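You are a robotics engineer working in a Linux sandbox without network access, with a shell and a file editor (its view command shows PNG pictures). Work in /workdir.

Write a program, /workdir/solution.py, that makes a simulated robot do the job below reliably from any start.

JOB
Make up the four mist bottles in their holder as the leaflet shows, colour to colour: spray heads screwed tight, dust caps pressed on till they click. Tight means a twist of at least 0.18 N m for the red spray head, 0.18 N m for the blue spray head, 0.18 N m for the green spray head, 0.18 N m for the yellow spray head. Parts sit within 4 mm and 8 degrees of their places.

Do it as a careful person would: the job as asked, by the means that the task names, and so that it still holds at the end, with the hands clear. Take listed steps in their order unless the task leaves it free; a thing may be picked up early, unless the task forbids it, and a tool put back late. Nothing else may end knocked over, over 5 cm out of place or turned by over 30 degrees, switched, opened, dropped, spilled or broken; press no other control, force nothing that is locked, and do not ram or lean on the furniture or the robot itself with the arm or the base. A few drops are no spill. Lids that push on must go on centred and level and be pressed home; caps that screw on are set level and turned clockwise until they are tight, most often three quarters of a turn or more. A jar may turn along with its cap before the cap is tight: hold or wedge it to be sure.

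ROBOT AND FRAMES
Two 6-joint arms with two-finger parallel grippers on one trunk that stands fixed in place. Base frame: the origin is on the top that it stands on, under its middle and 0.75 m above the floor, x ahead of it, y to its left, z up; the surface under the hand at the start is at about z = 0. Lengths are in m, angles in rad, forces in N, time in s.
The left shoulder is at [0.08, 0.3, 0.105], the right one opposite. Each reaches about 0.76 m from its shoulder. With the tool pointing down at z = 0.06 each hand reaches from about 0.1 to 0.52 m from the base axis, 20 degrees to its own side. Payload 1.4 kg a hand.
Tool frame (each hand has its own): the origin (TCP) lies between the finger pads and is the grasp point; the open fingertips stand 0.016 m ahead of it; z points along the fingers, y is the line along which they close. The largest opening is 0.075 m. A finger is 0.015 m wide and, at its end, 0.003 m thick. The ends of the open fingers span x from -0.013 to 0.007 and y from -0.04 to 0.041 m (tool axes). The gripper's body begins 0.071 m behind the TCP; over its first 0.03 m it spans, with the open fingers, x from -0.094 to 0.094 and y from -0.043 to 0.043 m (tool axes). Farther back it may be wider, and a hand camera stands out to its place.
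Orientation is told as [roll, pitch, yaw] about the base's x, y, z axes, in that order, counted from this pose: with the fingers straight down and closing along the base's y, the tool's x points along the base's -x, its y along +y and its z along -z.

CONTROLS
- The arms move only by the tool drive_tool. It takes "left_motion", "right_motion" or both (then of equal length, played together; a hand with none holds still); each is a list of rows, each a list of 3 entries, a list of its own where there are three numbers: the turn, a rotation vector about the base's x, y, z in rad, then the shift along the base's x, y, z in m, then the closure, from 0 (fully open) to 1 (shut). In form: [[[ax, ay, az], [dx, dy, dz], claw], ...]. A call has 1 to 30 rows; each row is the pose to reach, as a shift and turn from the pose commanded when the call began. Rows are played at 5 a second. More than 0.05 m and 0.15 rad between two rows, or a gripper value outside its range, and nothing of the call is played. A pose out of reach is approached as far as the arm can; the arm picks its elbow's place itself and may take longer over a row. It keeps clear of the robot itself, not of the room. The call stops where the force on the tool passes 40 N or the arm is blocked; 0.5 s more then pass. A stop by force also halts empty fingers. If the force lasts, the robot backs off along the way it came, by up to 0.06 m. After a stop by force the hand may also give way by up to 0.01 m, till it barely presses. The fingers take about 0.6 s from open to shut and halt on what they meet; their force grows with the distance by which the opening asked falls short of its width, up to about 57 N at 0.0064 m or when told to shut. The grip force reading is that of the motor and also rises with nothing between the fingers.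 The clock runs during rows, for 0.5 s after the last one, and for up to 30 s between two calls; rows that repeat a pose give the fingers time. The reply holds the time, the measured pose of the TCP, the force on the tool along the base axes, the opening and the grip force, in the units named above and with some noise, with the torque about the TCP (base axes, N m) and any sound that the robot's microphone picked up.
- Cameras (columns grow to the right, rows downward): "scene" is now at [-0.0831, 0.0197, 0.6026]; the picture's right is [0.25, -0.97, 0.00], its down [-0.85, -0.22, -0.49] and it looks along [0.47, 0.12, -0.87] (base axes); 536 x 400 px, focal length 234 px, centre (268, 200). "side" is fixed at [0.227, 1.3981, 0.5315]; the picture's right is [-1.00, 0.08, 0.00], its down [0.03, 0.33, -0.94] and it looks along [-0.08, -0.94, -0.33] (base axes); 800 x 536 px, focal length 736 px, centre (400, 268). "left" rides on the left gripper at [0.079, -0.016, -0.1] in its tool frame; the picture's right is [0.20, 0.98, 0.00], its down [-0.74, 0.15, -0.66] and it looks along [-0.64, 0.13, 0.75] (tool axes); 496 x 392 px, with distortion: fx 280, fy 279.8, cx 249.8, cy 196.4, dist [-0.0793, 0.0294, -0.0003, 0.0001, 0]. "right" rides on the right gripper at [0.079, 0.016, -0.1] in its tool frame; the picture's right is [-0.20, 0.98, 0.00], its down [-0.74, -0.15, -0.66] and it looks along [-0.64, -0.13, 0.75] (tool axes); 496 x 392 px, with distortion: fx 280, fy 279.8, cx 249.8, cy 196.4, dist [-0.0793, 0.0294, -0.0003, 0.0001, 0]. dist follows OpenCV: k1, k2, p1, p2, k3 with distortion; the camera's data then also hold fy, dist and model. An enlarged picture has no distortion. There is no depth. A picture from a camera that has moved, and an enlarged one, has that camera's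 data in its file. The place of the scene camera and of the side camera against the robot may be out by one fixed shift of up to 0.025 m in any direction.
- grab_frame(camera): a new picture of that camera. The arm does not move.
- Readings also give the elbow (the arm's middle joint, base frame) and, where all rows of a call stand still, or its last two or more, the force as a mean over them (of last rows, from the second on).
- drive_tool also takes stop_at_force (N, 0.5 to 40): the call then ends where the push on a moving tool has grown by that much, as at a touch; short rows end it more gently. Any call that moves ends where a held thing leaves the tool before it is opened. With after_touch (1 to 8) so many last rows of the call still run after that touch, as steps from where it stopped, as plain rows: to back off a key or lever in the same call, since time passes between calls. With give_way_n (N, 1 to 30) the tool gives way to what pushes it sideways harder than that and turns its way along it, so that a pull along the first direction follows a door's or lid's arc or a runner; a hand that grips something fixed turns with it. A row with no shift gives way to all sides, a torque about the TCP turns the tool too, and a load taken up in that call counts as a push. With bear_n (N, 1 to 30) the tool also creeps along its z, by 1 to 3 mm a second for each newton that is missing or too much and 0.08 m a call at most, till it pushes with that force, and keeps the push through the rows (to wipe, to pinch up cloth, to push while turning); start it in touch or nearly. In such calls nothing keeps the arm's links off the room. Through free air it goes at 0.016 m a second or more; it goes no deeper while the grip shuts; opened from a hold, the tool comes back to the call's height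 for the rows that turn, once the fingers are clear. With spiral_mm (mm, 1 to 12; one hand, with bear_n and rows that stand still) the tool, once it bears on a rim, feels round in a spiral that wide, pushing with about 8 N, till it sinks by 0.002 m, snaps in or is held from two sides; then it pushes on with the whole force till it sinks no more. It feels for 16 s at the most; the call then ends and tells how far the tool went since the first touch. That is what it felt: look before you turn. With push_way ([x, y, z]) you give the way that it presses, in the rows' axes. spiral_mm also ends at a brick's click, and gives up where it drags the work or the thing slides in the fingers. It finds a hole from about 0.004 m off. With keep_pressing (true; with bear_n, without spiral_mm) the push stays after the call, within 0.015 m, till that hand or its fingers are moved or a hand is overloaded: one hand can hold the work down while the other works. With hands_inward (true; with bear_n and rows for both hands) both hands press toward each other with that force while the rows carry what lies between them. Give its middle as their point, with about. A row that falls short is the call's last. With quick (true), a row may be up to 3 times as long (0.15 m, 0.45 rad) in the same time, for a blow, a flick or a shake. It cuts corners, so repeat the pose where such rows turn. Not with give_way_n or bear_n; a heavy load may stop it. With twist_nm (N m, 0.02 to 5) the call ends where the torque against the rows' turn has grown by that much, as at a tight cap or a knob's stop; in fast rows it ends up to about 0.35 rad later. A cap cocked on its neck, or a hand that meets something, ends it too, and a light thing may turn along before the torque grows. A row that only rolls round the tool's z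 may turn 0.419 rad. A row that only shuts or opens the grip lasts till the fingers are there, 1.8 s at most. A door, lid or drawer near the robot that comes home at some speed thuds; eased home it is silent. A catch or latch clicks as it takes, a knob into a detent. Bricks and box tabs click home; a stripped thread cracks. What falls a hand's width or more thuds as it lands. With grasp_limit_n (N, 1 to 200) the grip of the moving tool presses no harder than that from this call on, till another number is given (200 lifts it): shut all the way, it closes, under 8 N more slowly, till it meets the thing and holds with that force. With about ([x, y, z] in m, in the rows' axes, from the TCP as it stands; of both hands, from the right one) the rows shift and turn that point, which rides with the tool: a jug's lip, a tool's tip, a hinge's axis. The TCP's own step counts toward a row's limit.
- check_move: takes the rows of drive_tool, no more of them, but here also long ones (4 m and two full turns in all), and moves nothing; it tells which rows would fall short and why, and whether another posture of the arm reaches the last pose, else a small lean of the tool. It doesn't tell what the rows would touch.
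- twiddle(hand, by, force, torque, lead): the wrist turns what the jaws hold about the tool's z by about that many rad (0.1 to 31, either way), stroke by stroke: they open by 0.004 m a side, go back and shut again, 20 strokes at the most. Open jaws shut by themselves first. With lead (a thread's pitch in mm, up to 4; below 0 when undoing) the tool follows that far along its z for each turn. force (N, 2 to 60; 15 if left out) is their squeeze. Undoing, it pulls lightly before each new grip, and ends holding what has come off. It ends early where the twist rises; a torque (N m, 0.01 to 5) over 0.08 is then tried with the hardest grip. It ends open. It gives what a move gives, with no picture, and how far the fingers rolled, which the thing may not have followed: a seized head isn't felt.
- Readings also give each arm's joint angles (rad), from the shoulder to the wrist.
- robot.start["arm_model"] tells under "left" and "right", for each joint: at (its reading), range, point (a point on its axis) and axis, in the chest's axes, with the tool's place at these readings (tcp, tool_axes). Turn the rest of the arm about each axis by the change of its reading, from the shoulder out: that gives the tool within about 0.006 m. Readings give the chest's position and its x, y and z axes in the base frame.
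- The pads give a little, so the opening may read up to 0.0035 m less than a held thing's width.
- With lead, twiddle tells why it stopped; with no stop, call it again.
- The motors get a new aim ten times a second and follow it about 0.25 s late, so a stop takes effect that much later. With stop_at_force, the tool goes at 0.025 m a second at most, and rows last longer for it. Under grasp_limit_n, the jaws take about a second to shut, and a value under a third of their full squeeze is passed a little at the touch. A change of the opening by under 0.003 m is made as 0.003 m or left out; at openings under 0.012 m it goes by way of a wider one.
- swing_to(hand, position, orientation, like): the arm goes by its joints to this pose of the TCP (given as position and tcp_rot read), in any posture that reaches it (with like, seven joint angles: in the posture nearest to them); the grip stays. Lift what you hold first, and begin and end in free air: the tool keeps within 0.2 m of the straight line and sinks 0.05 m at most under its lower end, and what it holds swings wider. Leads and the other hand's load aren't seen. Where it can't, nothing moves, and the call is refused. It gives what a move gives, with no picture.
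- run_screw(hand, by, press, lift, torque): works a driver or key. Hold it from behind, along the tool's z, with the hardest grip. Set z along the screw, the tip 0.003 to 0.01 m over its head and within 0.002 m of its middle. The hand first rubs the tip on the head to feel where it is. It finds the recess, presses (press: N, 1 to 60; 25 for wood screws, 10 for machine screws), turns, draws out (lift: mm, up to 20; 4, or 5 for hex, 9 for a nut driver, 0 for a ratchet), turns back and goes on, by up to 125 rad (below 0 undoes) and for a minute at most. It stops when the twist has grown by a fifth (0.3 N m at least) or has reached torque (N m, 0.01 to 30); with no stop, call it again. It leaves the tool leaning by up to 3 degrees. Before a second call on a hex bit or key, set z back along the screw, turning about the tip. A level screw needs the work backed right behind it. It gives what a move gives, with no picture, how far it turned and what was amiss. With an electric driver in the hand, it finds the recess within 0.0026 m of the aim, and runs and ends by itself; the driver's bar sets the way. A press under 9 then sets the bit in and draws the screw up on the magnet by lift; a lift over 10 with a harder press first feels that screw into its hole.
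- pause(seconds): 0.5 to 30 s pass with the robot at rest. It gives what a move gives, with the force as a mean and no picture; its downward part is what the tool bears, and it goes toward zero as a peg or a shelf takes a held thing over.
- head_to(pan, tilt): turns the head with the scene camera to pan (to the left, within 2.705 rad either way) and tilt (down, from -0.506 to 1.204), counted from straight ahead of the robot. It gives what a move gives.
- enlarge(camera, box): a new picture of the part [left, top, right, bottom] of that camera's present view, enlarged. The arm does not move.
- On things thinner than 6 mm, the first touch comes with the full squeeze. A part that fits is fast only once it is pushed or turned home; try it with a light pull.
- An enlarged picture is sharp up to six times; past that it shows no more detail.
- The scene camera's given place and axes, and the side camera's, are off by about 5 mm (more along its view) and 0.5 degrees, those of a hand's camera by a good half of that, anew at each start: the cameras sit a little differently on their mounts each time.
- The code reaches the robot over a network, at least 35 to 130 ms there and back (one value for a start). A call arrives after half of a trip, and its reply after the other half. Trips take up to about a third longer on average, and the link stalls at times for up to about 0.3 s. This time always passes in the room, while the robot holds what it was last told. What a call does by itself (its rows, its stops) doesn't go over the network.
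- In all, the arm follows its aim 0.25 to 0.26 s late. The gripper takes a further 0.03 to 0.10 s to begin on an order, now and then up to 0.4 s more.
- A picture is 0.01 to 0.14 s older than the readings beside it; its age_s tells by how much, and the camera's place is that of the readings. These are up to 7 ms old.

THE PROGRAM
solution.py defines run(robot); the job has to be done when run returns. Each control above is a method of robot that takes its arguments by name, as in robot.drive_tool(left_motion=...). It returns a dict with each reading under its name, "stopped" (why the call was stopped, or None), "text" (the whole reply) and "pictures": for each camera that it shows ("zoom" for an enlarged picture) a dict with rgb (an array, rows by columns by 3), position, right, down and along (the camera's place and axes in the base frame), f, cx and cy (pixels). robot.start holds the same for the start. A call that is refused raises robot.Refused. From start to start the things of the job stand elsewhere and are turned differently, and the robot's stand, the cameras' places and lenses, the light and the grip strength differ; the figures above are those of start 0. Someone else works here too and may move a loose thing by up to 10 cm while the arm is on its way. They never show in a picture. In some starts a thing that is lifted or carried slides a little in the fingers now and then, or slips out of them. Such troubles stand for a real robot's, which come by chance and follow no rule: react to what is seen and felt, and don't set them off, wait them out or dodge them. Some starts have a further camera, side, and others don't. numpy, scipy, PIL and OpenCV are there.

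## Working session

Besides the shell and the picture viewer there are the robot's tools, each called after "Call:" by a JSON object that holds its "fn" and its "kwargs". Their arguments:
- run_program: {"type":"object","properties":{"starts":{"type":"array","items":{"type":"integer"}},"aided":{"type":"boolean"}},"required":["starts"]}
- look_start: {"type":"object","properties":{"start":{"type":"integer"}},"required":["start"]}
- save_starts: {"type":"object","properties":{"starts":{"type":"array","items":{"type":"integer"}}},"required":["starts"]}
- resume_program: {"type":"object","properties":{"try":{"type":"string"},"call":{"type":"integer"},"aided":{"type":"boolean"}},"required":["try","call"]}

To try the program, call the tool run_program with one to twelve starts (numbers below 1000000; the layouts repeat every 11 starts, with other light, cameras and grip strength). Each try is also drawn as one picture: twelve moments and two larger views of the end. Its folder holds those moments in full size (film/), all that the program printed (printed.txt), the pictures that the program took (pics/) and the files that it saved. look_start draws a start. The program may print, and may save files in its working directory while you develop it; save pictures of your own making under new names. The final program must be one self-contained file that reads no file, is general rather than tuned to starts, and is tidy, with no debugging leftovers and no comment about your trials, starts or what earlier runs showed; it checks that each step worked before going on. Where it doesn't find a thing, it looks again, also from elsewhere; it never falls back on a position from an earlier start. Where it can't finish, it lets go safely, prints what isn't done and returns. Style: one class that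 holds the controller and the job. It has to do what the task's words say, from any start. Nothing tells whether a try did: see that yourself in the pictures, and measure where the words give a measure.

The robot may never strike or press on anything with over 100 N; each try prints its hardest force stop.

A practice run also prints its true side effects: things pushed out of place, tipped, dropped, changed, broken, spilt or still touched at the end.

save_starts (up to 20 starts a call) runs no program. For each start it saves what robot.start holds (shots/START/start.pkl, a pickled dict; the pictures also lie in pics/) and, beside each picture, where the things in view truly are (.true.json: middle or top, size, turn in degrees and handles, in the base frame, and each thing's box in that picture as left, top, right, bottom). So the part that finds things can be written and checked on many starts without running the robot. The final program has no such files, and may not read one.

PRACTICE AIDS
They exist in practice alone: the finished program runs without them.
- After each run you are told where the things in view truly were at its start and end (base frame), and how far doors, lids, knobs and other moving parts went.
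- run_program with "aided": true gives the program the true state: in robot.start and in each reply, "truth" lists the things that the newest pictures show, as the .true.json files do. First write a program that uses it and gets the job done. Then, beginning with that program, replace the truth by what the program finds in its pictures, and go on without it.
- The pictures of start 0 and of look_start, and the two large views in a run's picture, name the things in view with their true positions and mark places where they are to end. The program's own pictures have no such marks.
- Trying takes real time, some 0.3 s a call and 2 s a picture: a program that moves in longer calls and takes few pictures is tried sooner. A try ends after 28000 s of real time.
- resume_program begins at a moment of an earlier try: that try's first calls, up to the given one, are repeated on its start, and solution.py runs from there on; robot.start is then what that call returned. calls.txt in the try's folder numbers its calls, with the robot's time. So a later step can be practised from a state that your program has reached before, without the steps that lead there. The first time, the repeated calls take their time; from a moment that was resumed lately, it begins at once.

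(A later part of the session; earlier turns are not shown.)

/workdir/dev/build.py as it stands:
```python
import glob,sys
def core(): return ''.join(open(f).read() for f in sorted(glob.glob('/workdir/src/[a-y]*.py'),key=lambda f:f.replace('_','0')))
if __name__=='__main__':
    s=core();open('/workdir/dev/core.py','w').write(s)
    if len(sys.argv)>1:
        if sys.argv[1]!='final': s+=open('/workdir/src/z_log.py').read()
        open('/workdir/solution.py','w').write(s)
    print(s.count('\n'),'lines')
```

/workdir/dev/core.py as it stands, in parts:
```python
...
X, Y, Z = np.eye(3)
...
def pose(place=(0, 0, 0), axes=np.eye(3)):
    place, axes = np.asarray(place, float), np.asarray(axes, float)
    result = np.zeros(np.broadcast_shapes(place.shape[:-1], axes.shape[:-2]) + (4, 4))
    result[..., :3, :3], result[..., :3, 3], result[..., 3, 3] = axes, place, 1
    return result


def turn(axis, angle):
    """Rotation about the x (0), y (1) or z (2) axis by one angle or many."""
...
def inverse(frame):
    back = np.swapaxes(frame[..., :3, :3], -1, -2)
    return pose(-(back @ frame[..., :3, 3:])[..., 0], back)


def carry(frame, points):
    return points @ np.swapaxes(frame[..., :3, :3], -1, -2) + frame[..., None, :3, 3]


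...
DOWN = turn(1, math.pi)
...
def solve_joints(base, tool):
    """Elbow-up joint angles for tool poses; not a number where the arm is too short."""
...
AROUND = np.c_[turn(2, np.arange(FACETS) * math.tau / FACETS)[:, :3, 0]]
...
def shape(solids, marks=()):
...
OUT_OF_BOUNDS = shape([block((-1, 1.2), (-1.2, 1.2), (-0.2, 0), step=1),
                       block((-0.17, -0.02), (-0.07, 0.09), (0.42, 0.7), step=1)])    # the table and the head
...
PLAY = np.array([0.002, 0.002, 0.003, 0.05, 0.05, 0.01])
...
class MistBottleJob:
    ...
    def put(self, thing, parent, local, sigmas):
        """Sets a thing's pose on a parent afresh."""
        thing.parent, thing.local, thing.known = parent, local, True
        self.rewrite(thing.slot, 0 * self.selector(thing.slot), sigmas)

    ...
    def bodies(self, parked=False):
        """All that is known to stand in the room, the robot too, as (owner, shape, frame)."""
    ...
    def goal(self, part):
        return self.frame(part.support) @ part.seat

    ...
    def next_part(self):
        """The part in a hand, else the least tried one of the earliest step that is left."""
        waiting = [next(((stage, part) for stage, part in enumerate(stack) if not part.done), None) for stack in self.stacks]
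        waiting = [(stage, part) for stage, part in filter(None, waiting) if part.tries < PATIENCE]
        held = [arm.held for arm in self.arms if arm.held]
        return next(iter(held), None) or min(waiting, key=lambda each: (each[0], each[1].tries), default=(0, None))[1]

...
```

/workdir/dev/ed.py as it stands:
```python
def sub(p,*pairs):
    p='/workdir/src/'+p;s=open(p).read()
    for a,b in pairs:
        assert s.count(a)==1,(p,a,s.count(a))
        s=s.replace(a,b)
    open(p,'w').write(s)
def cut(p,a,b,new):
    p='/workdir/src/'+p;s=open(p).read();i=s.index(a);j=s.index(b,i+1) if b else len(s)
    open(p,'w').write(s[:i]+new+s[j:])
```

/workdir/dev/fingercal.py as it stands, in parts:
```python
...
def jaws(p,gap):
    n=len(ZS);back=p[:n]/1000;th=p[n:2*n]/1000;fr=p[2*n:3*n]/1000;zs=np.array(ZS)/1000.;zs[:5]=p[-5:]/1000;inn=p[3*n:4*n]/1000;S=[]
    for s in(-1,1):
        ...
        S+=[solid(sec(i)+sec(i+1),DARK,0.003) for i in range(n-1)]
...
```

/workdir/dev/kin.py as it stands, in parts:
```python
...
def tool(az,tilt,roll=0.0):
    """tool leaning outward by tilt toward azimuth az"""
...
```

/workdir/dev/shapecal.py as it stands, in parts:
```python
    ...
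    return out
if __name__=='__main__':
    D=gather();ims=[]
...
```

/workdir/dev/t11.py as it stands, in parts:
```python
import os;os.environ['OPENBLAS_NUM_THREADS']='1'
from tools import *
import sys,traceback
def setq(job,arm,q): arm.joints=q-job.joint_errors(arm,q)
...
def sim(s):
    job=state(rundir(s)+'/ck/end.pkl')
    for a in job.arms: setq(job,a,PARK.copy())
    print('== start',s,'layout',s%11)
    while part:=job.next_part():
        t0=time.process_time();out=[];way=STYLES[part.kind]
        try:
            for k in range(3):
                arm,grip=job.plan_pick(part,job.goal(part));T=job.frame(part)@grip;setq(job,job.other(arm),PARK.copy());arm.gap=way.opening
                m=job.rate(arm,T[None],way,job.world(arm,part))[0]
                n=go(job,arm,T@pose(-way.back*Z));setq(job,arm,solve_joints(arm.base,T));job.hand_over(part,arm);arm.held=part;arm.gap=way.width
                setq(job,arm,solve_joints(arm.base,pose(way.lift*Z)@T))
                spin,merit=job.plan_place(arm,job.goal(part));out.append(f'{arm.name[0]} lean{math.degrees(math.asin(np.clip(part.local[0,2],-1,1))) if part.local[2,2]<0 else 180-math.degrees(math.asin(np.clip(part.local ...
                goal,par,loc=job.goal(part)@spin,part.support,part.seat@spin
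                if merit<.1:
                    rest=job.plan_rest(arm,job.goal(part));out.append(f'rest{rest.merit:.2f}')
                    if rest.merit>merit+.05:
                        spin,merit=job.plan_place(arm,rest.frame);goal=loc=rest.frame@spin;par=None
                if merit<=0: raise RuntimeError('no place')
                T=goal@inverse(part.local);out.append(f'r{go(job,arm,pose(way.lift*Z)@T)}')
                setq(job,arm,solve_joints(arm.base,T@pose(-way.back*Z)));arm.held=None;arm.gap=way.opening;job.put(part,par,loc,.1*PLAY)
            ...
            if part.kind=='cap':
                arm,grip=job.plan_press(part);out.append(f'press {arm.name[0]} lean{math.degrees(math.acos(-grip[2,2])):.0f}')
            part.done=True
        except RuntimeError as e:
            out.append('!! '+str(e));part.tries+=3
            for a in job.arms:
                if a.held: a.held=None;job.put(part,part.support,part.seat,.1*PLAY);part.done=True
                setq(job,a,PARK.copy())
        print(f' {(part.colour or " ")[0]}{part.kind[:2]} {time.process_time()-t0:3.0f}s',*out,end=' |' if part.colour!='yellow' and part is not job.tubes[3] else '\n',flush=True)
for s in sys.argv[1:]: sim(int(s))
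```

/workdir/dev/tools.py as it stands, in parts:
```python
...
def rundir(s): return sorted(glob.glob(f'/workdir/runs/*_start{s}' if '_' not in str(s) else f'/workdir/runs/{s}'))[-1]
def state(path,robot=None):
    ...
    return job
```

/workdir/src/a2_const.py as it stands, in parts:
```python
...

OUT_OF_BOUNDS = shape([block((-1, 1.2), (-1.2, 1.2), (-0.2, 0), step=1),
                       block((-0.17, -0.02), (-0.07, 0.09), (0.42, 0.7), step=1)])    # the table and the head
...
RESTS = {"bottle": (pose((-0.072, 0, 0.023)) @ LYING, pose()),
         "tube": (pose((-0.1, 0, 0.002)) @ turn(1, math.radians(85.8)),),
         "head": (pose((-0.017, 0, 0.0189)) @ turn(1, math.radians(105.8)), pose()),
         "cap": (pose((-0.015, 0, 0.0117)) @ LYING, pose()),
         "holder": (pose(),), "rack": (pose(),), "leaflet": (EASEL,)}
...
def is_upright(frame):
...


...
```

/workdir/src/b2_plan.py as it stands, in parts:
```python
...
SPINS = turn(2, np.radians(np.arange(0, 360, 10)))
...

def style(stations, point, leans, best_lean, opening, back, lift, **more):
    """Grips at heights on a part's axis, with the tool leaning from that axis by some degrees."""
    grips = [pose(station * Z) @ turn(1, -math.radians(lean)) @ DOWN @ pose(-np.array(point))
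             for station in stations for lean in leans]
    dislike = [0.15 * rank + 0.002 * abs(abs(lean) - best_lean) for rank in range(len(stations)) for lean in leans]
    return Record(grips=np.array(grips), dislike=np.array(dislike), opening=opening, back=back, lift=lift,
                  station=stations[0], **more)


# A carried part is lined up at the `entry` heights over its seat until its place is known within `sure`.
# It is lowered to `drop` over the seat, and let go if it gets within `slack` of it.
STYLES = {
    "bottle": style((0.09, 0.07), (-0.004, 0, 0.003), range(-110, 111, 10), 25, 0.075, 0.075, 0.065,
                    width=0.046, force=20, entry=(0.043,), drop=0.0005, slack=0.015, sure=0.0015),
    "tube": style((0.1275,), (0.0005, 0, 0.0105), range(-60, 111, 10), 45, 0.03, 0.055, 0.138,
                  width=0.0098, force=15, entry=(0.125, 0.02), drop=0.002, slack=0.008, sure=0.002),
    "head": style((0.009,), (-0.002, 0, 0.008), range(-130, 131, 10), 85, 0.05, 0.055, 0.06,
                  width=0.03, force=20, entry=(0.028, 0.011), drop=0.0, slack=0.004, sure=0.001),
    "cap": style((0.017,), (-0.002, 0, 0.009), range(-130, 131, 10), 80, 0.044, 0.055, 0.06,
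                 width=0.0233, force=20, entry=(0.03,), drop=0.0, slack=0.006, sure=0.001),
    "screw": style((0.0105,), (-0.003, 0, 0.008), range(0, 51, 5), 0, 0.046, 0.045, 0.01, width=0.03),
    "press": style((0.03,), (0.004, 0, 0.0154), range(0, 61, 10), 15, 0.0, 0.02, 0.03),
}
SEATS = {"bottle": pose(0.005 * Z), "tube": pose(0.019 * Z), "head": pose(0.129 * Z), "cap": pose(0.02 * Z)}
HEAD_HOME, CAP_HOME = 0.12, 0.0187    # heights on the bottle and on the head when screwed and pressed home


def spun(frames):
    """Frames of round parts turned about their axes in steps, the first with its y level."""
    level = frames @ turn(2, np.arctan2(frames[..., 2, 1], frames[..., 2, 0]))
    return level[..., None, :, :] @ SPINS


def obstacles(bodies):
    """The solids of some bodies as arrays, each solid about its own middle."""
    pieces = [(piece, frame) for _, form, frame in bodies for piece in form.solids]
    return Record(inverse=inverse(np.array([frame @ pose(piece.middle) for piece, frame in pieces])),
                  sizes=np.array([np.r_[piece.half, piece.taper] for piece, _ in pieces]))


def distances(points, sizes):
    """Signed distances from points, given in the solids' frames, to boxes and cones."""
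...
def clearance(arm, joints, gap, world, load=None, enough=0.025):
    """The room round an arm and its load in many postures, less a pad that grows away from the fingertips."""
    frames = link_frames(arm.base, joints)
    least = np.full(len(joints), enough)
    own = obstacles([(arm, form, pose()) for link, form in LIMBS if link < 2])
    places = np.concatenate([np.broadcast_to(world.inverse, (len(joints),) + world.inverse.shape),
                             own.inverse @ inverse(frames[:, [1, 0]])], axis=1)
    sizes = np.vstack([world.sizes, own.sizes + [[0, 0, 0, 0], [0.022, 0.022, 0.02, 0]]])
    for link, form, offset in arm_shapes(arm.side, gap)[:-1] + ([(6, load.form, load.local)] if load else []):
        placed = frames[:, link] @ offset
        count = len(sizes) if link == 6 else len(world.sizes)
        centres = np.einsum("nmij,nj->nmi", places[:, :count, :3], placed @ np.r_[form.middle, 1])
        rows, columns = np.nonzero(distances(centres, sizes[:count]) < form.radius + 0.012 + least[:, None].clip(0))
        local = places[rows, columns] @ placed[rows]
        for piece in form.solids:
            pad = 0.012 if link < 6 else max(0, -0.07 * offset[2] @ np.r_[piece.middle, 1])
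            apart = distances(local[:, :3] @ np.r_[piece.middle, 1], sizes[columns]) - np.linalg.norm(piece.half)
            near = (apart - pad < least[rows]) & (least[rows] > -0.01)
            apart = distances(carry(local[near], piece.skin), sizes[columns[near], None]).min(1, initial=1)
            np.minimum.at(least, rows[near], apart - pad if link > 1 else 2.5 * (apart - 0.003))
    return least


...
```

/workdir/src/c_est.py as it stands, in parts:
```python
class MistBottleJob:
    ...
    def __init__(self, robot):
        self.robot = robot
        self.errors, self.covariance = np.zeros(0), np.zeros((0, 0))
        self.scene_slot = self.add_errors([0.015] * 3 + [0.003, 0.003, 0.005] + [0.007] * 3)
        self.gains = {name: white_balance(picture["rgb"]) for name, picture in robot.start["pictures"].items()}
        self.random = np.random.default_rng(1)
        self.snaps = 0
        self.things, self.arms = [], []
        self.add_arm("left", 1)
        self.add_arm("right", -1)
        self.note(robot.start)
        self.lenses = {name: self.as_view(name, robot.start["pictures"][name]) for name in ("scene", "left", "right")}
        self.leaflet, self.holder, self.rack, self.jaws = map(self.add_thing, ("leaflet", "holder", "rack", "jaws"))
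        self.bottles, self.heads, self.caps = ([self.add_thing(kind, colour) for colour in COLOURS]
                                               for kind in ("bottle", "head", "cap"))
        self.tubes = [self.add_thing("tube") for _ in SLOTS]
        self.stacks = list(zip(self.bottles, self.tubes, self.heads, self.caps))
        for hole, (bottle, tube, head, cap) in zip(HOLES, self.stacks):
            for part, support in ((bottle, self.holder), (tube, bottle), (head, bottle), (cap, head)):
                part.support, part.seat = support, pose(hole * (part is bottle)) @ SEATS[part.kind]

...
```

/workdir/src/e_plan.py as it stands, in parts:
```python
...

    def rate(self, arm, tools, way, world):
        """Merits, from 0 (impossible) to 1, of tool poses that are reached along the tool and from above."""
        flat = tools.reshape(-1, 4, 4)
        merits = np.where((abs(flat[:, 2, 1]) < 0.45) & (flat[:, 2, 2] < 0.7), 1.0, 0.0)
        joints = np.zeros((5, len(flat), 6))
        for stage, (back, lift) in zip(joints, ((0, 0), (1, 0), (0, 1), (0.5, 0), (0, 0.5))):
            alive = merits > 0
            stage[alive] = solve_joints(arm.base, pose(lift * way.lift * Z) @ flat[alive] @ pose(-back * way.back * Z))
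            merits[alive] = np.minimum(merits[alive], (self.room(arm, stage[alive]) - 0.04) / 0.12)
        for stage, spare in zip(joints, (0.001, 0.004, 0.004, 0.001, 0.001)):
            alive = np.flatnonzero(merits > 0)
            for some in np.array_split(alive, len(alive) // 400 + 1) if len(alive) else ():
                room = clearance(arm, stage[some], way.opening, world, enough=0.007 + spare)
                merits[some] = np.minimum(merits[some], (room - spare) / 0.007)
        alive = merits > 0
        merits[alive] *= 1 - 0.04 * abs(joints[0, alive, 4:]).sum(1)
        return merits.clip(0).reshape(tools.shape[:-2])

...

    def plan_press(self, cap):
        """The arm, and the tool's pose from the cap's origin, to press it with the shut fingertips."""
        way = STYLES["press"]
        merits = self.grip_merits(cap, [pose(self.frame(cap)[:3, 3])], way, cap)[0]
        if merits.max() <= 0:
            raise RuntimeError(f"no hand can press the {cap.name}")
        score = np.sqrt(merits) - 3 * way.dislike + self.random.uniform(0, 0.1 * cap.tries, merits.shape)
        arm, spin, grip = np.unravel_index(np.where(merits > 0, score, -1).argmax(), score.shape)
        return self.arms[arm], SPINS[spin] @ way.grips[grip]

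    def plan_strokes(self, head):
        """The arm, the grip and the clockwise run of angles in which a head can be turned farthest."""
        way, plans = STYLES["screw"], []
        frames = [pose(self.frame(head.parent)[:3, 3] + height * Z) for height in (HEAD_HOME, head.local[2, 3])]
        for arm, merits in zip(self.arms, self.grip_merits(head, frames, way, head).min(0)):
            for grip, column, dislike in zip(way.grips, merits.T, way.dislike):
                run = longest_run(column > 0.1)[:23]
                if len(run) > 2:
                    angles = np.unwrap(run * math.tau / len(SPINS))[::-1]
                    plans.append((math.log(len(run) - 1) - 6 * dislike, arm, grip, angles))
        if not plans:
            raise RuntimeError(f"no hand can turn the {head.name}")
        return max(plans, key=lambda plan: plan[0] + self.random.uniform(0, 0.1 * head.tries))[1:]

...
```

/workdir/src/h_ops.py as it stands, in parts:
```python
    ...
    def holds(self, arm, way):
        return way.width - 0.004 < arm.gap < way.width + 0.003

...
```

View /tmp/g.png

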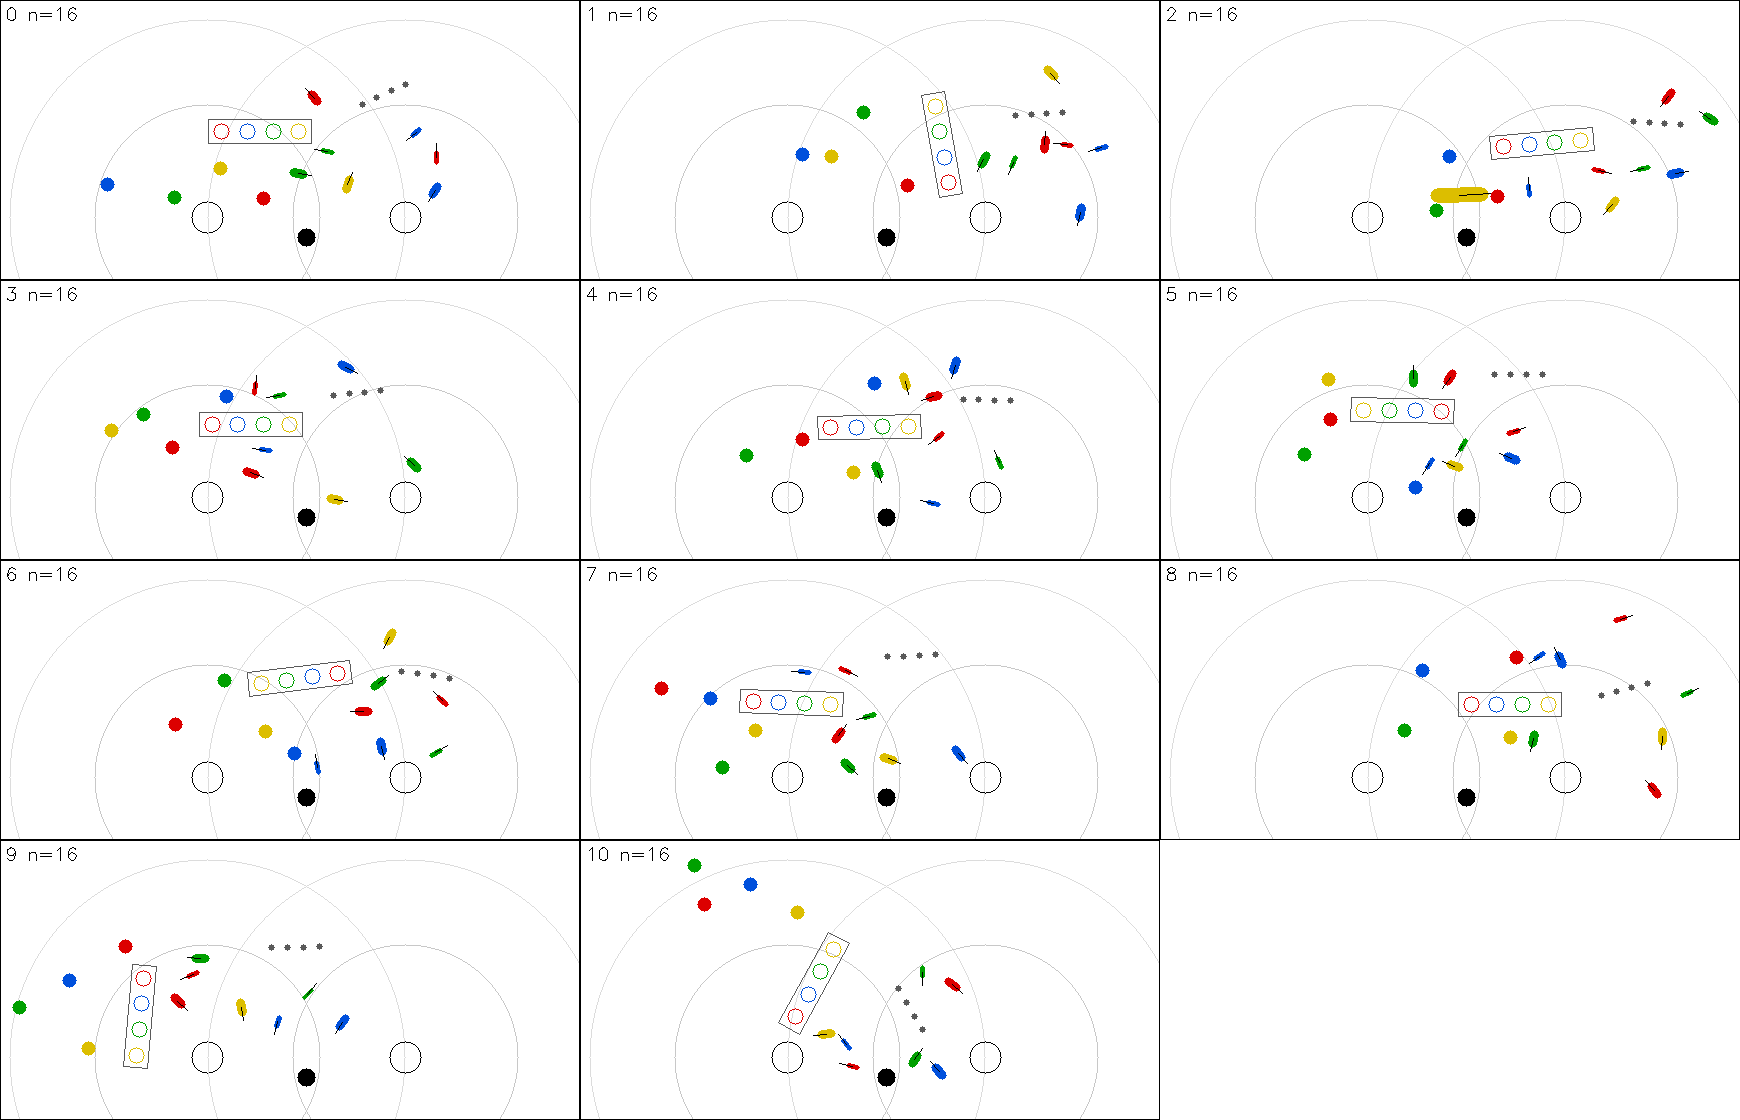

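```bash
cd /workdir/dev; export PYTHONPATH=$PYTHONPATH:/workdir/dev:/workdir; cp -r ../src src_bak2; cat > /tmp/e.py <<'EOF'
from ed import *
cut('b2_plan.py','def style(','SEATS = ','''def style(stations, point, leans, best_lean, opening, back, lift, **more):
    """Grips at heights on a part's axis, with the tool leaning from that axis by some degrees.

    The part's `centred` points come to lie midway between the jaws.
    """
    grips = [pose(station * Z) @ turn(1, -math.radians(lean)) @ DOWN @ pose(-np.array(point))
             for station in stations for lean in leans]
    dislike = [0.15 * rank + 0.002 * abs(abs(lean) - best_lean) for rank in range(len(stations)) for lean in leans]
    return Record(grips=np.array(grips), dislike=np.array(dislike), opening=opening, back=back, lift=lift,
                  centred=np.outer(stations[0] + np.array([-0.008, 0.008]), Z), **more)


def endwise(length, point):
    """Grips on the two ends of a lying part."""
    grips = pose(length / 2 * Z) @ turn(0, np.radians([-90, 90])) @ pose(-np.array(point))
    return Record(grips=grips, dislike=np.zeros(2), opening=length + 0.014, back=0.035, lift=0.025,
                  centred=length / 2 * Z + 0.008 * AROUND[::8], width=length, force=15)


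# A carried part is lined up at the `entry` heights over its seat until its place is known within `sure`.
# It is lowered to `drop` over the seat, and let go if it gets within `slack` of it.
STYLES = {
    "bottle": style((0.09, 0.07), (-0.004, 0, 0.003), range(-110, 111, 10), 25, 0.075, 0.075, 0.065,
                    width=0.046, force=20, entry=(0.043,), drop=0.0005, slack=0.015, sure=0.0015),
    "tube": style((0.1275,), (0.0005, 0, 0.0105), range(-60, 111, 10), 45, 0.03, 0.055, 0.138,
                  width=0.0098, force=15, entry=(0.125, 0.02), drop=0.002, slack=0.008, sure=0.002),
    "head": style((0.009,), (-0.002, 0, 0.008), range(-130, 131, 10), 85, 0.05, 0.055, 0.06,
                  width=0.03, force=20, entry=(0.028, 0.011), drop=0.0, slack=0.004, sure=0.001),
    "cap": style((0.017,), (-0.002, 0, 0.009), range(-130, 131, 10), 80, 0.044, 0.055, 0.06,
                 width=0.0233, force=20, entry=(0.03,), drop=0.0, slack=0.006, sure=0.001),
    "screw": style((0.0105,), (-0.003, 0, 0.008), range(0, 51, 5), 0, 0.046, 0.045, 0.01, width=0.03),
    "press": style((0.03,), (0.004, 0, 0.0154), range(0, 61, 10), 15, 0.0, 0.02, 0.03),
}
# These grips need less room.  They only serve to take a part to a better place on the table.
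SPARE_STYLES = {
    "bottle": [style((0.095, 0.05), (-0.002, 0, 0.007), range(-110, 111, 10), 25, 0.062, 0.04, 0.025,
                     width=0.046, force=20),
               style((0.129,), (-0.001, 0, 0.0105), range(-110, 111, 10), 25, 0.04, 0.03, 0.025,
                     width=0.022, force=20)],
    "tube": [],
    "head": [style((0.009,), (-0.001, 0, 0.0095), range(-155, 156, 10), 85, 0.042, 0.035, 0.025, width=0.03, force=20),
             endwise(0.0434, (0, 0, 0.0125))],
    "cap": [style((0.015,), (-0.001, 0, 0.0095), range(-145, 146, 10), 90, 0.035, 0.035, 0.025, width=0.0233, force=20),
            endwise(0.03, (0, 0, 0.009))],
}
''')
sub('a2_const.py',('(-1.2, 1.2), (-0.2, 0), step=1)','(-1.2, 1.2), (-0.2, -0.002), step=1)'))
cut('e_plan.py','    def rate(','    def plan_press','''    def rate(self, arm, tools, way, world, most=1.0):
        """Merits, from 0 (impossible) to `most`, of tool poses that are reached along the tool and from above."""
        merits = np.where((abs(tools[..., 2, 1]) < 0.55) & (tools[..., 2, 2] < 0.7), most, 0.0).ravel()
        flat, joints = tools.reshape(-1, 4, 4), np.zeros((5, len(merits), 6))
        for stage, (back, lift) in zip(joints, ((0, 0), (1, 0), (0, 1), (0.5, 0), (0, 0.5))):
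            alive = merits > 0
            stage[alive] = solve_joints(arm.base, pose(lift * way.lift * Z) @ flat[alive] @ pose(-back * way.back * Z))
            merits[alive] = np.minimum(merits[alive], (self.room(arm, stage[alive]) - 0.03) / 0.12)
        for stage, spare in zip(joints, (0.001, 0.004, 0.004, 0.001, 0.001)):
            alive = np.flatnonzero(merits > 0)
            for some in np.array_split(alive, len(alive) // 400 + 1) if len(alive) else ():
                room = clearance(arm, stage[some], way.opening, world, enough=0.007 + spare)
                merits[some] = np.minimum(merits[some], (room - spare) / 0.007)
        alive = merits > 0
        merits[alive] *= 1 - 0.04 * abs(joints[0, alive, 4:]).sum(1)
        return merits.clip(0).reshape(tools.shape[:-2])

    def grip_merits(self, thing, frames, way, most=(1.0, 1.0)):
        """Merits by frame, arm, spin and grip, which are no higher than `most` gives by arm and grip."""
        tools = spun(np.array(frames))[:, :, None] @ way.grips
        return np.stack([self.rate(arm, tools, way, self.world(arm, thing), limit)
                         for arm, limit in zip(self.arms, most)], axis=1)

    def free_rests(self, thing, arms):
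        """Batches of rest poses on clear table, the handiest for these arms first."""
        spots = np.array(list(itertools.product(np.arange(0.1, 0.55, 0.04), np.arange(-0.64, 0.65, 0.04), [0.03])))
        world = obstacles([body for body in self.bodies(parked=True) if body[0] is not thing])
        room = distances(carry(world.inverse, spots), world.sizes[:, None]).min(0)
        tall = distances(carry(world.inverse, spots + 0.1 * Z), world.sizes[:, None]).min(0)
        awkward = sum(abs(np.linalg.norm((spots - arm.base[:3, 3])[:, :2], axis=1) - 0.3) for arm in arms)
        awkward += self.random.uniform(0, 0.1, len(spots)) - room.clip(0, 0.07) - 3 * tall.clip(0, 0.14)
        spots = spots[np.argsort(awkward)][room[np.argsort(awkward)] > thing.form.radius + 0.025]
        rests = [SPINS[:1] @ rest if is_upright(rest) else SPINS[::2] @ rest
                 for rest in RESTS[thing.kind][:2 if thing.kind == "bottle" else 1]]
        for first in range(0, min(len(spots), 36), 3):
            yield (pose(spots[first:first + 3] * (1, 1, 0))[:, None] @ np.vstack(rests)).reshape(-1, 4, 4)

    def plan_relay(self, thing, way, first, last):
        """A rest on the table between a first and a last grip, whose merits are given by arm and grip."""
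        best = Record(merit=0, frame=None, merits=0 * first)
        arms = [self.arms[merits.max(1).argmax()] for merits in (first, last)]
        for tried, rests in enumerate(self.free_rests(thing, arms)):
            downs = self.grip_merits(thing, rests, way, first * (first > best.merit)).max(2)
            rests, downs = (each[downs.max((1, 2)) > best.merit] for each in (rests, downs))
            if len(rests):
                down = downs.max((1, 2))
                up = self.grip_merits(thing, rests, STYLES[thing.kind], last * (last > best.merit)).max((1, 2, 3))
                index = np.argmax(np.minimum(down, up) + 0.1 * (down + up))
                if min(down[index], up[index]) > best.merit:
                    best = Record(merit=min(down[index], up[index]), frame=rests[index], merits=downs[index])
            if best.merit > min(first.max(), last.max(), 0.7) * (0.85 - 0.07 * tried):
                break
        return best

    def plan_pick(self, thing, goal):
        """The arm, the style and the tool's pose on the thing, for the goal or for a relay."""
        usual, frame, plans = STYLES[thing.kind], self.frame(thing), []
        there = self.grip_merits(thing, [goal], usual)[0].max(1)
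        for rank, way in enumerate([usual] + SPARE_STYLES[thing.kind]):
            here = self.grip_merits(thing, [frame], way)[0]
            if way is usual:
                plans.append((np.minimum(here.max(1), there).max(), way, here, there))
            worth = min(here.max(), there.max(), 0.7) * 0.4 / (1 + 0.3 * rank)
            if worth > max(plan[0] for plan in plans) * 1.2:
                relay = self.plan_relay(thing, way, here.max(1), there)
                plans.append((min(worth, relay.merit * 0.5), way, here, relay.merits))
        merit, way, here, onward = max(plans, key=lambda plan: plan[0])
        if merit <= 0:
            raise RuntimeError(f"no grip takes the {thing.name} to its place")
        both = np.minimum(here, onward[:, None])
        score = np.sqrt(both) + 0.2 * (here + onward[:, None]) - way.dislike
        score += self.random.uniform(0, min(0.12 * thing.tries, 0.4), score.shape)
        arm, spin, grip = np.unravel_index(np.where(both > 0, score, -1).argmax(), score.shape)
        return self.arms[arm], way, inverse(frame) @ spun(frame)[spin] @ way.grips[grip]

    def plan_place(self, arm, goal):
        """The best turn about its axis in which the held thing can be put at a goal, and its merit."""
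        frames = spun(goal)
        merits = self.rate(arm, frames @ inverse(arm.held.local), arm.held.way, self.world(arm))
        steady = merits + 0.1 * (np.roll(merits, 1) + np.roll(merits, -1)) * (merits > 0)
        index = np.argmax(steady * self.random.uniform(1 - min(0.15 * arm.held.tries, 0.5), 1, len(merits)))
        return inverse(goal) @ frames[index], merits[index]

    def plan_rest(self, arm, goal=None):
        """A rest on the table for the held thing, if possible one from which it can go on to a goal."""
        thing, usual = arm.held, STYLES[arm.held.kind]
        way = Record(**{**vars(thing.way), "grips": inverse(thing.local)[None]})
        last = np.ones((2, len(usual.grips))) if goal is None else self.grip_merits(thing, [goal], usual)[0].max(1)
        return self.plan_relay(thing, way, np.array([[float(each is arm)] for each in self.arms]), last)

    def share_out_tubes(self):
        """Gives each bottle one of the loose tubes, so that one hand can take each the whole way."""
        stacks = [stack for stack in self.stacks if stack[1].known and stack[1].parent in (self.rack, None)]
        tubes, way = [stack[1] for stack in stacks], STYLES["tube"]
        here, there = ([self.grip_merits(tube, [where(tube)], way)[0].max(1) for tube in tubes]
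                       for where in (self.frame, self.goal))
        for stack, index in zip(stacks, max(itertools.permutations(range(len(tubes))), key=lambda order: sum(
                math.log(0.02 + np.minimum(here[index], goal).max()) for index, goal in zip(order, there)))):
            stack[1], tubes[index].support = tubes[index], stack[0]

''')
sub('e_plan.py',('way, cap)[0]','way)[0]'),('frames, way, head)','frames, way)'))
sub('c_est.py',('self.stacks = list(zip(self.bottles, self.tubes, self.heads, self.caps))','self.stacks = list(map(list, zip(self.bottles, self.tubes, self.heads, self.caps)))'))
EOF
python /tmp/e.py; python build.py
python - <<'EOF'
s=open('t11.py').read()
s=s.replace("arm,grip=job.plan_pick(part,job.goal(part));","arm,way,grip=job.plan_pick(part,job.goal(part));part.way=way;sp=([STYLES[part.kind]]+SPARE_STYLES[part.kind]);sp=[x is way for x in sp].index(True);")
s=s.replace("spin,merit=job.plan_place(arm,job.goal(part));out.append(f'{arm.name[0]} lean","spin,merit=job.plan_place(arm,job.goal(part));merit*=sp==0;out.append(f'{arm.name[0]}{\"*\"*sp} L")
s=s.replace("        t0=time.process_time();out","        if part.kind=='tube' and not any(t.done for t in job.tubes): job.share_out_tubes();part=job.next_part()\n        t0=time.process_time();out")
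s=s.replace("part is not job.tubes[3]","part is not job.stacks[3][1]")
s=s.replace("        print(f' {(part","        if any('*' in o or '!!' in o or 'r0' in o for o in out) or time.process_time()-t0>8 or any(float(x)<.25 for o in out for x in re.findall(r'(?: |rest)(0\\.\\d\\d)',o)): print(f' {(part")
s=s.replace("end=' |' if part.colour!='yellow' and part is not job.stacks[3][1] else '\\n',","").replace("import sys,","import re,sys,")
open('t11.py','w').write(s)
EOF
(timeout 550 python t11.py 55 56 57 69 59 60 > /tmp/o1 2>&1 &  timeout 550 python t11.py 61 62 63 64 65 > /tmp/o2 2>&1; wait); cat /tmp/o1 /tmp/o2
```

```text
1929 lines
== start 55 layout 0
 gbo   6s l* L20 0.78/0.00 r2 rest0.95 r1 l L-20 1.00/0.98 r3 r2
Traceback (most recent call last):
  File "/workdir/dev/t11.py", line 42, in <module>
    for s in sys.argv[1:]: sim(int(s))
                           ~~~^^^^^^^^
  File "/workdir/dev/t11.py", line 12, in sim
    if part.kind=='tube' and not any(t.done for t in job.tubes): job.share_out_tubes();part=job.next_part()
                                                                 ~~~~~~~~~~~~~~~~~~~^^
  File "/workdir/dev/core.py", line 1288, in share_out_tubes
    stack[1], tubes[index].support = tubes[index], stack[0]
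    ~~~~~^^^
TypeError: 'tuple' object does not support item assignment
== start 61 layout 6
Traceback (most recent call last):
  File "/workdir/dev/t11.py", line 42, in <module>
    for s in sys.argv[1:]: sim(int(s))
                           ~~~^^^^^^^^
  File "/workdir/dev/t11.py", line 12, in sim
    if part.kind=='tube' and not any(t.done for t in job.tubes): job.share_out_tubes();part=job.next_part()
                                                                 ~~~~~~~~~~~~~~~~~~~^^
  File "/workdir/dev/core.py", line 1288, in share_out_tubes
    stack[1], tubes[index].support = tubes[index], stack[0]
    ~~~~~^^^
TypeError: 'tuple' object does not support item assignment
```

```bash
cd /workdir/dev; export PYTHONPATH=$PYTHONPATH:/workdir/dev:/workdir; sed -i "s|    for a in job.arms: setq(job,a,PARK.copy())\n    print|XX|; s|    print('== start'|    job.stacks=list(map(list,job.stacks));print('== start'|" t11.py
(timeout 570 python t11.py 55 56 57 69 59 60 > /tmp/o1 2>&1 &  timeout 570 python t11.py 61 62 63 64 65 > /tmp/o2 2>&1; wait); cat /tmp/o1 /tmp/o2
```

```text
== start 55 layout 0
 gbo   5s l* L20 0.78/0.00 r2 rest0.95 r1 l L-20 1.00/0.98 r3 r2
 bhe   5s r* L125 0.97/0.00 r2 rest0.92 r2 r L270 0.96/0.96 r2 r2 screw l lean25 arc120
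== start 56 layout 1
 rca   9s r L-90 0.93/0.00 r3 rest0.85 r3 l L-90 0.86/1.00 r1 r2 press l lean40
== start 57 layout 2
 rhe   0s !! no grip takes the red spray head to its place
 ghe   0s !! no grip takes the green spray head to its place
 rhe   0s !! no grip takes the red spray head to its place
 ghe   0s !! no grip takes the green spray head to its place
 yca   3s r* L85 0.82/0.00 r1 rest0.82 r2 l L-80 0.82/0.87 r1 r2 press r lean20
== start 69 layout 3
 bhe   3s l* L125 0.46/0.00 r1 rest0.84 r3 l L60 0.90/0.89 r2 r2 screw l lean20 arc120
 ghe   4s r* L-85 0.47/0.00 r3 rest0.93 r2 r L270 0.96/0.96 r1 r3 screw l lean25 arc130
 rca   7s l** L180 0.79/0.00 r1 rest0.25 r2 l L-60 0.38/0.26 r2 r2 press l lean20
 bca   9s r* L225 0.46/0.00 r3 rest0.52 r3 r L270 0.90/0.96 r2 r2 press l lean20
== start 59 layout 4
 rhe   5s r** L-0 0.34/0.00 r2 rest0.37 r3 r L-90 0.93/0.96 r2 r3 screw l lean25 arc120
 gca   0s !! no grip takes the green dust cap to its place
 gca   0s !! no grip takes the green dust cap to its place
== start 60 layout 5
 rhe   4s r* L235 0.75/0.00 r2 rest0.96 r2 r L-90 0.97/0.98 r2 r2 screw l lean25 arc140
 ghe   6s l** L0 0.18/0.00 r2 rest0.37 r2 l L-80 0.93/0.93 r2 r2 screw l lean15 arc130
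 yca   5s l* L95 0.77/0.00 r2 rest0.78 r3 l L-70 0.78/0.94 r2 r1 press l lean20
== start 61 layout 6
 rca  11s r L120 0.76/0.00 r3 rest0.69 r3 l L270 0.89/0.96 r2 r2 press r lean20
== start 62 layout 7
 bhe  28s r L130 0.54/0.00 r1 rest0.18 r3 r L-70 0.44/0.20 r3 r2 screw l lean15 arc120
== start 63 layout 8
 yhe  11s r L90 0.95/0.00 r1 rest0.93 r3 l L-90 0.93/0.95 r2 r2 screw r lean15 arc110
 rca   5s r* L245 0.55/0.00 r1 rest0.64 r2 r L-90 0.90/0.96 r2 r2 press r lean20
== start 64 layout 9
 ghe  32s !! no grip takes the green spray head to its place
 yhe  36s !! no grip takes the yellow spray head to its place
 ghe  31s !! no grip takes the green spray head to its place
 yhe  36s !! no grip takes the yellow spray head to its place
== start 65 layout 10
 bhe  15s r L250 0.74/0.00 r3 rest0.95 r3 r L270 0.96/0.99 r1 r0 screw l lean15 arc70
 ghe   5s r* L85 0.41/0.00 r3 rest0.82 r3 r L-90 0.92/0.98 r2 r2 screw l lean25 arc120
 rca   6s l** L-0 0.80/0.00 r3 rest0.73 r3 r L-80 0.81/1.00 r1 r2 press r lean60
 gca   6s r** L0 0.63/0.00 r3 rest0.87 r2 r L270 0.87/1.00 r2 r2 press l lean20
```

```bash
cd /workdir/dev; export PYTHONPATH=$PYTHONPATH:/workdir/dev:/workdir; cat > t12.py <<'EOF'
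import os;os.environ['OPENBLAS_NUM_THREADS']='1'
from tools import *
def why(job,part,frame,way,arms=None):
    tools=(spun(frame)[:,None]@way.grips).reshape(-1,4,4)
    ok=(abs(tools[:,2,1])<.55)&(tools[:,2,2]<.7);tools=tools[ok];best=[]
    for arm in arms or job.arms:
        J=[solve_joints(arm.base,pose(l*way.lift*Z)@tools@pose(-b*way.back*Z)) for b,l in((0,0),(1,0),(0,1))]
        room=np.array([job.room(arm,j) for j in J]);k=room.min(0)>.03
        if not k.any(): best.append(f'{arm.name[0]}: kin {room.max(1).round(2)}');continue
        B=[b for b in job.bodies(True) if b[0] not in(arm,part)]+[(None,OUT_OF_BOUNDS,pose())]
        cl=np.array([clearance(arm,j[k],way.opening,obstacles(B)) for j in J]);i=(cl-np.array([[.001],[.004],[.004]])).min(0).argmax();st=(cl[:,i]-[.001,.004,.004]).argmin()
        c=[clearance(arm,J[st][k][i][None],way.opening,obstacles([b]))[0] for b in B];b=B[int(np.argmin(c))]
        best.append(f'{arm.name[0]}: n{k.sum()} cl{(cl[:,i]*1e3).round(1)} room{room[:,k][:,i].min():.2f} q{J[0][k][i].round(1)} tz{tools[k][i][2,2]:.2f} by {"self" if np.ptp(c)==0 else b[0].name if b[0] else "table" if b[1] is OUT_OF_BOUNDS else "fix"}')
    return best
def prep(s,k):
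    job=state(rundir(s)+'/ck/end.pkl')
    for st in range(['bottles','tubes','heads','caps'].index(k)):
        for stack in job.stacks: p=stack[st];job.put(p,p.support,p.seat,.1*PLAY)
    return job
if __name__=='__main__':
  for s,k,i in[(57,'heads',0),(57,'heads',2),(59,'caps',2)]:
    job=prep(s,k);part=getattr(job,k)[i];F=job.frame(part);print(s,part.name,F[:3,3].round(3),F[:3,2].round(1),job.arms[1].base[:3,3])
    for way in [STYLES[part.kind]]+SPARE_STYLES[part.kind]: print('   ',why(job,part,F,way,job.arms[1:]))
  for s,i in((64,2),(64,3),(62,1),(65,1)):
    job=prep(s,'heads');part=job.heads[i];way=STYLES['head'];print(s,i,'there',job.grip_merits(part,[job.goal(part)],way)[0].max(1).round(1),'\nhere',job.grip_merits(part,[job.frame(part)],way)[0].max(1).round(1))
EOF
python t12.py | sed 's/0\. /0/g; s/  */ /g'
```

```text
57 red spray head [ 0.447 -0.629 0.019] [-0.8 0.6 -0.3] [ 0.061 -0.303 0.108]
 ['r: n48 cl[-2.9 0.7 8.8] room0.13 q[-0.6 0.9 1. 1. 0.2 0] tz-0.95 by tube rack']
 ['r: n51 cl[-7.7 1.7 -7.8] room0.05 q[-0.7 1. 0.7 1.2 0 -0] tz-0.98 by tube rack']
 ['r: n20 cl[-10.1 5. 2.2] room0.44 q[-0.5 0.7 1.4 0.8 0.2 -1.4] tz-0.95 by tube rack']
57 green spray head [ 0.35 -0.763 0.019] [ 0.5 0.8 -0.3] [ 0.061 -0.303 0.108]
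 ['r: n55 cl[-1.4 22.2 25. ] room0.13 q[-1.1 0.9 1. 0.9 -0.1 1. ] tz-0.94 by tube rack']
 ['r: n59 cl[-2.8 3. 8.6] room0.28 q[-1.1 0.8 1.1 0.8 0 1. ] tz-0.92 by tube rack']
 ['r: n7 cl[-8.8 -6.4 -7.1] room0.44 q[-0.9 0.7 1.4 0.5 0.1 -0.4] tz-0.83 by tube rack']
59 green dust cap [ 0.152 -0.349 0.012] [ 0.9 0.4 -0] [ 0.068 -0.302 0.102]
 ['r: n77 cl[-4.2 25. 9.5] room0.11 q[-0.6 0 2.4 1.2 -0.3 -1. ] tz-0.87 by table']
 ['r: n102 cl[-1.8 10.7 12. ] room0.22 q[-0.5 0.1 2.4 1.2 -0.3 -1. ] tz-0.86 by table']
 ['r: n21 cl[ 2.2 17.4 2.5] room0.28 q[-0.8 0.1 2.4 1.2 -0.2 0.3] tz-0.87 by self']
64 2 there [[0 0 0 0 0 0 0 0 0.1 0.5 0.3 0.1 0 0 0.2 1. 1. 1. 0.9 0.9 0 0 0 0 0 0 0]
 [0 0 0 0 0 0 0 0 0 0 0 0 0 0 0 0 0 0 0 0 0 0 0 0 0 0 0]] 
here [[0.1 0.9 0.9 0.9 0.9 0.4 0 0 0 0 0 0 0 0 0 0 0 0 0 0 0 0.7 0.7 0.9 0.9 0.9 0.6]
 [0 0 0 0 0 0 0 0 0 0 0 0 0 0 0 0 0 0 0 0 0 0 0 0 0 0 0]]
64 3 there [[0 0 0 0 0 0 0 0 0 0.2 0.2 0 0 0 0.2 1. 1. 0.9 0.9 0.3 0 0 0 0 0 0 0]
 [0 0 0 0 0 0 0 0 0 0 0 0 0 0 0 0 0 0 0 0 0 0 0 0 0 0 0]] 
here [[1. 1. 1. 1. 1. 1. 0.4 0.2 0 0 0 0 0 0 0 0 0 0 0 0 0 0.1 0.1 0.3 0.1 0 0]
 [0 0 0 0.1 0.5 0.4 0.5 0.3 0 0 0 0 0 0 0 0 0 0 0 0 0.1 0.4 0.1 0 0 0 0]]
62 1 there [[0 0 0 0 0 0 0 0.1 0.3 0.5 0.5 0.1 0 0 0.3 1. 1. 1. 0.9 0.7 0 0 0 0 0 0 0]
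 [0 0 0 0 0 0 0 0 0 0 0 0 0 0 0 0 0 0 0 0 0.2 0 0 0 0 0 0]] 
here [[0.2 0 0 0 0 0 0 0 0 0 0 0 0 0 0 0 0 0 0 0 0 0 0 0 0 0 0]
 [0.5 0 0 0 0 0 0 0 0 0 0 0 0 0 0 0 0 0 0 0 0 0 0 0 0 0 0]]
65 1 there [[0 0 0 0 0 0 0 0 0 0 0 0 0 0 0 0.4 0.8 0.9 0.9 0.1 0 0 0 0 0 0 0]
 [0 0 0 0 0 0 0 0 0 0 0 0 0 0 0 0 0 0 1. 1. 1. 1. 1. 0.1 0 0 0]] 
here [[0 0 0 0 0 0.7 0.5 0 0 0 0 0 0 0 0 0 0 0 0 0 0 0 0 0 0 0 0]
 [0 0.2 0.1 0.4 0 0 0 0 0 0 0 0 0 0 0 0 0 0 0 0 0 0 0 0.3 0.7 0.4 0]]
```

```bash
cd /workdir/dev; export PYTHONPATH=$PYTHONPATH:/workdir/dev:/workdir; cat > /tmp/e.py <<'EOF'
from ed import *
cut('b2_plan.py','def endwise(','# A carried part','''def askew(station, depth, skews, opening, widths):
    """Grips on a lying part that are turned about the tool's z, as far as from end to end."""
    way = style((station,), (0, 0, depth), range(-130, 131, 10), 90, opening, 0.035, 0.035, widths=widths, force=15)
    keep = way.dislike < 0.09
    way.grips = (way.grips[keep, None] @ turn(2, np.radians(skews))).reshape(-1, 4, 4)
    way.dislike, way.centred = np.repeat(way.dislike[keep], len(skews)), station * Z[None]
    return way


def endwise(length, depth):
    """Grips on the two ends of a lying part."""
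    grips = pose(length / 2 * Z) @ turn(0, np.radians([-90, 90])) @ pose(-depth * Z)
    return Record(grips=grips, dislike=np.zeros(2), opening=length + 0.014, back=0.035, lift=0.035,
                  centred=length / 2 * Z + 0.008 * AROUND[::8], widths=(length, length), force=15)


''')
s=open('/workdir/src/b2_plan.py').read()
import re
s=re.sub(r'width=(0\.\d+)',r'widths=(\1, \1)',s)
s=s.replace('''0.062, 0.04, 0.025,''','0.062, 0.04, 0.035,').replace('0.04, 0.03, 0.025,','0.04, 0.03, 0.025,').replace('0.042, 0.035, 0.025,','0.042, 0.035, 0.035,').replace('0.035, 0.035, 0.025,','0.035, 0.035, 0.035,')
s=s.replace('endwise(0.0434, (0, 0, 0.0125))]','endwise(0.0434, 0.0125), askew(0.013, 0.01, (-45, -25, 25, 45), 0.06, (0.018, 0.05))]')
s=s.replace('endwise(0.03, (0, 0, 0.009))]','endwise(0.03, 0.009), askew(0.015, 0.009, (-55, -25, 25, 55), 0.048, (0.0233, 0.038))]')
s=s.replace('-0.07 * offset[2]','-0.045 * offset[2]')
open('/workdir/src/b2_plan.py','w').write(s)
cut('e_plan.py','    def rate(','    def grip_merits','''    def ease(self, arm, tools, gap, world, spare):
        """How well, from 0 to 1, an arm fits at tool poses with some room to spare."""
        joints = solve_joints(arm.base, tools)
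        merits = np.clip((self.room(arm, joints) - 0.03) / 0.12, 0, 1)
        alive = np.flatnonzero(merits)
        for some in np.array_split(alive, len(alive) // 400 + 1) if len(alive) else ():
            room = clearance(arm, joints[some], gap, world, enough=0.007 + spare)
            merits[some] = np.clip((room - spare) / 0.007, 0, merits[some]) * (1 - 0.04 * abs(joints[some, 4:]).sum(1))
        return merits

    def rate(self, arm, tools, way, world, most=1.0):
        """Merits, from 0 (impossible) to `most`, of tool poses that are reached from above, or better from behind too."""
        merits = np.where((abs(tools[..., 2, 1]) < 0.55) & (tools[..., 2, 2] < 0.7), most, 0.0).ravel()
        flat, fair = tools.reshape(-1, 4, 4), 0.5 * (way.lift > 0.02)
        for back, lift, spare, least in ((0, 1, 0.004, 0), (0, 0, 0.001, 0), (0, 0.5, 0.001, 0),
                                         (1, 0, 0.004, fair), (0.5, 0, 0.001, fair)):
            alive = merits > least
            stage = pose(lift * way.lift * Z) @ flat[alive] @ pose(-back * way.back * Z)
            merits[alive] = np.clip(self.ease(arm, stage, way.opening, world, spare), least, merits[alive])
        return merits.reshape(tools.shape[:-2])

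    def standoff(self, arm, tool, thing):
        """The step from a grip to a pose clear of the thing: back along the tool where there is room, else up."""
        way = thing.way
        behind = tool @ pose(np.outer((-0.5, -1), way.back * Z))
        if self.ease(arm, behind, way.opening, self.world(arm, thing), 0.003).min() > 0.2:
            return -way.back * tool[:3, 2]
        return min(way.lift, 0.06) * Z

''')
sub('h_ops.py',('way.width - 0.004 < arm.gap < way.width + 0.003','way.widths[0] - 0.004 < arm.gap < way.widths[1] + 0.003'))
EOF
python /tmp/e.py; python build.py
python - <<'EOF'
s=open('t11.py').read()
s=s.replace("way.width\n","way.widths[0]\n").replace("T@pose(-way.back*Z)","pose(job.standoff(arm,T,part))@T")
open('t11.py','w').write(s)
EOF
(timeout 570 python t11.py 55 56 57 69 59 60 > /tmp/o1 2>&1 &  timeout 570 python t11.py 61 62 63 64 65 > /tmp/o2 2>&1; wait); cat /tmp/o1 /tmp/o2
```

```text
1950 lines
== start 55 layout 0
 gbo   8s l* L20 0.85/0.00 r3 rest0.95 r1 l L-20 0.99/0.98 r3 r2
 bhe   4s r* L125 0.99/0.00 r1 rest0.94 r1 r L270 0.94/0.96 r2 r2 screw l lean25 arc120
== start 56 layout 1
== start 57 layout 2
 rhe   5s r*** L115 0.45/0.00 r2 rest0.96 r2 l L270 0.96/1.00 r1 r2 screw r lean15 arc120
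 ghe  14s r* L85 0.31/0.00 r2 rest0.68 r3 l L-80 0.68/0.94 r1 r2 screw r lean20 arc120
== start 69 layout 3
 bhe   4s l* L125 0.46/0.00 r2 rest0.89 r3 l L60 0.89/0.89 r2 r2 screw l lean20 arc120
 ghe   4s r* L-85 0.47/0.00 r2 rest0.95 r2 r L270 0.95/0.95 r1 r2 screw l lean25 arc130
 rca   1s l L-80 0.18/0.50 r1 r2 press l lean20
== start 59 layout 4
 rhe   2s r L70 0.18/0.38 r2 r2 screw l lean25 arc120
 gca   6s r** L0 0.20/0.00 r2 rest0.87 r3 r L-90 0.88/0.95 r2 r2 press r lean20
== start 60 layout 5
 ghe   7s l*** L243 0.97/0.00 r3 rest0.92 r2 l L-70 0.94/0.90 r2 r2 screw l lean15 arc130
 yca   5s l* L85 0.80/0.00 r2 rest0.78 r3 l L-70 0.78/0.89 r2 r2 press l lean20
== start 61 layout 6
== start 62 layout 7
== start 63 layout 8
== start 64 layout 9
== start 65 layout 10
 ghe   9s r* L85 0.62/0.00 r2 rest0.92 r2 r L-90 0.92/0.97 r2 r2 screw l lean25 arc120
 rca   3s l** L0 0.81/0.00 r2 rest0.88 r1 r L270 0.88/1.00 r1 r2 press r lean60
 gca   1s l L70 0.23/0.88 r1 r2 press l lean20
```

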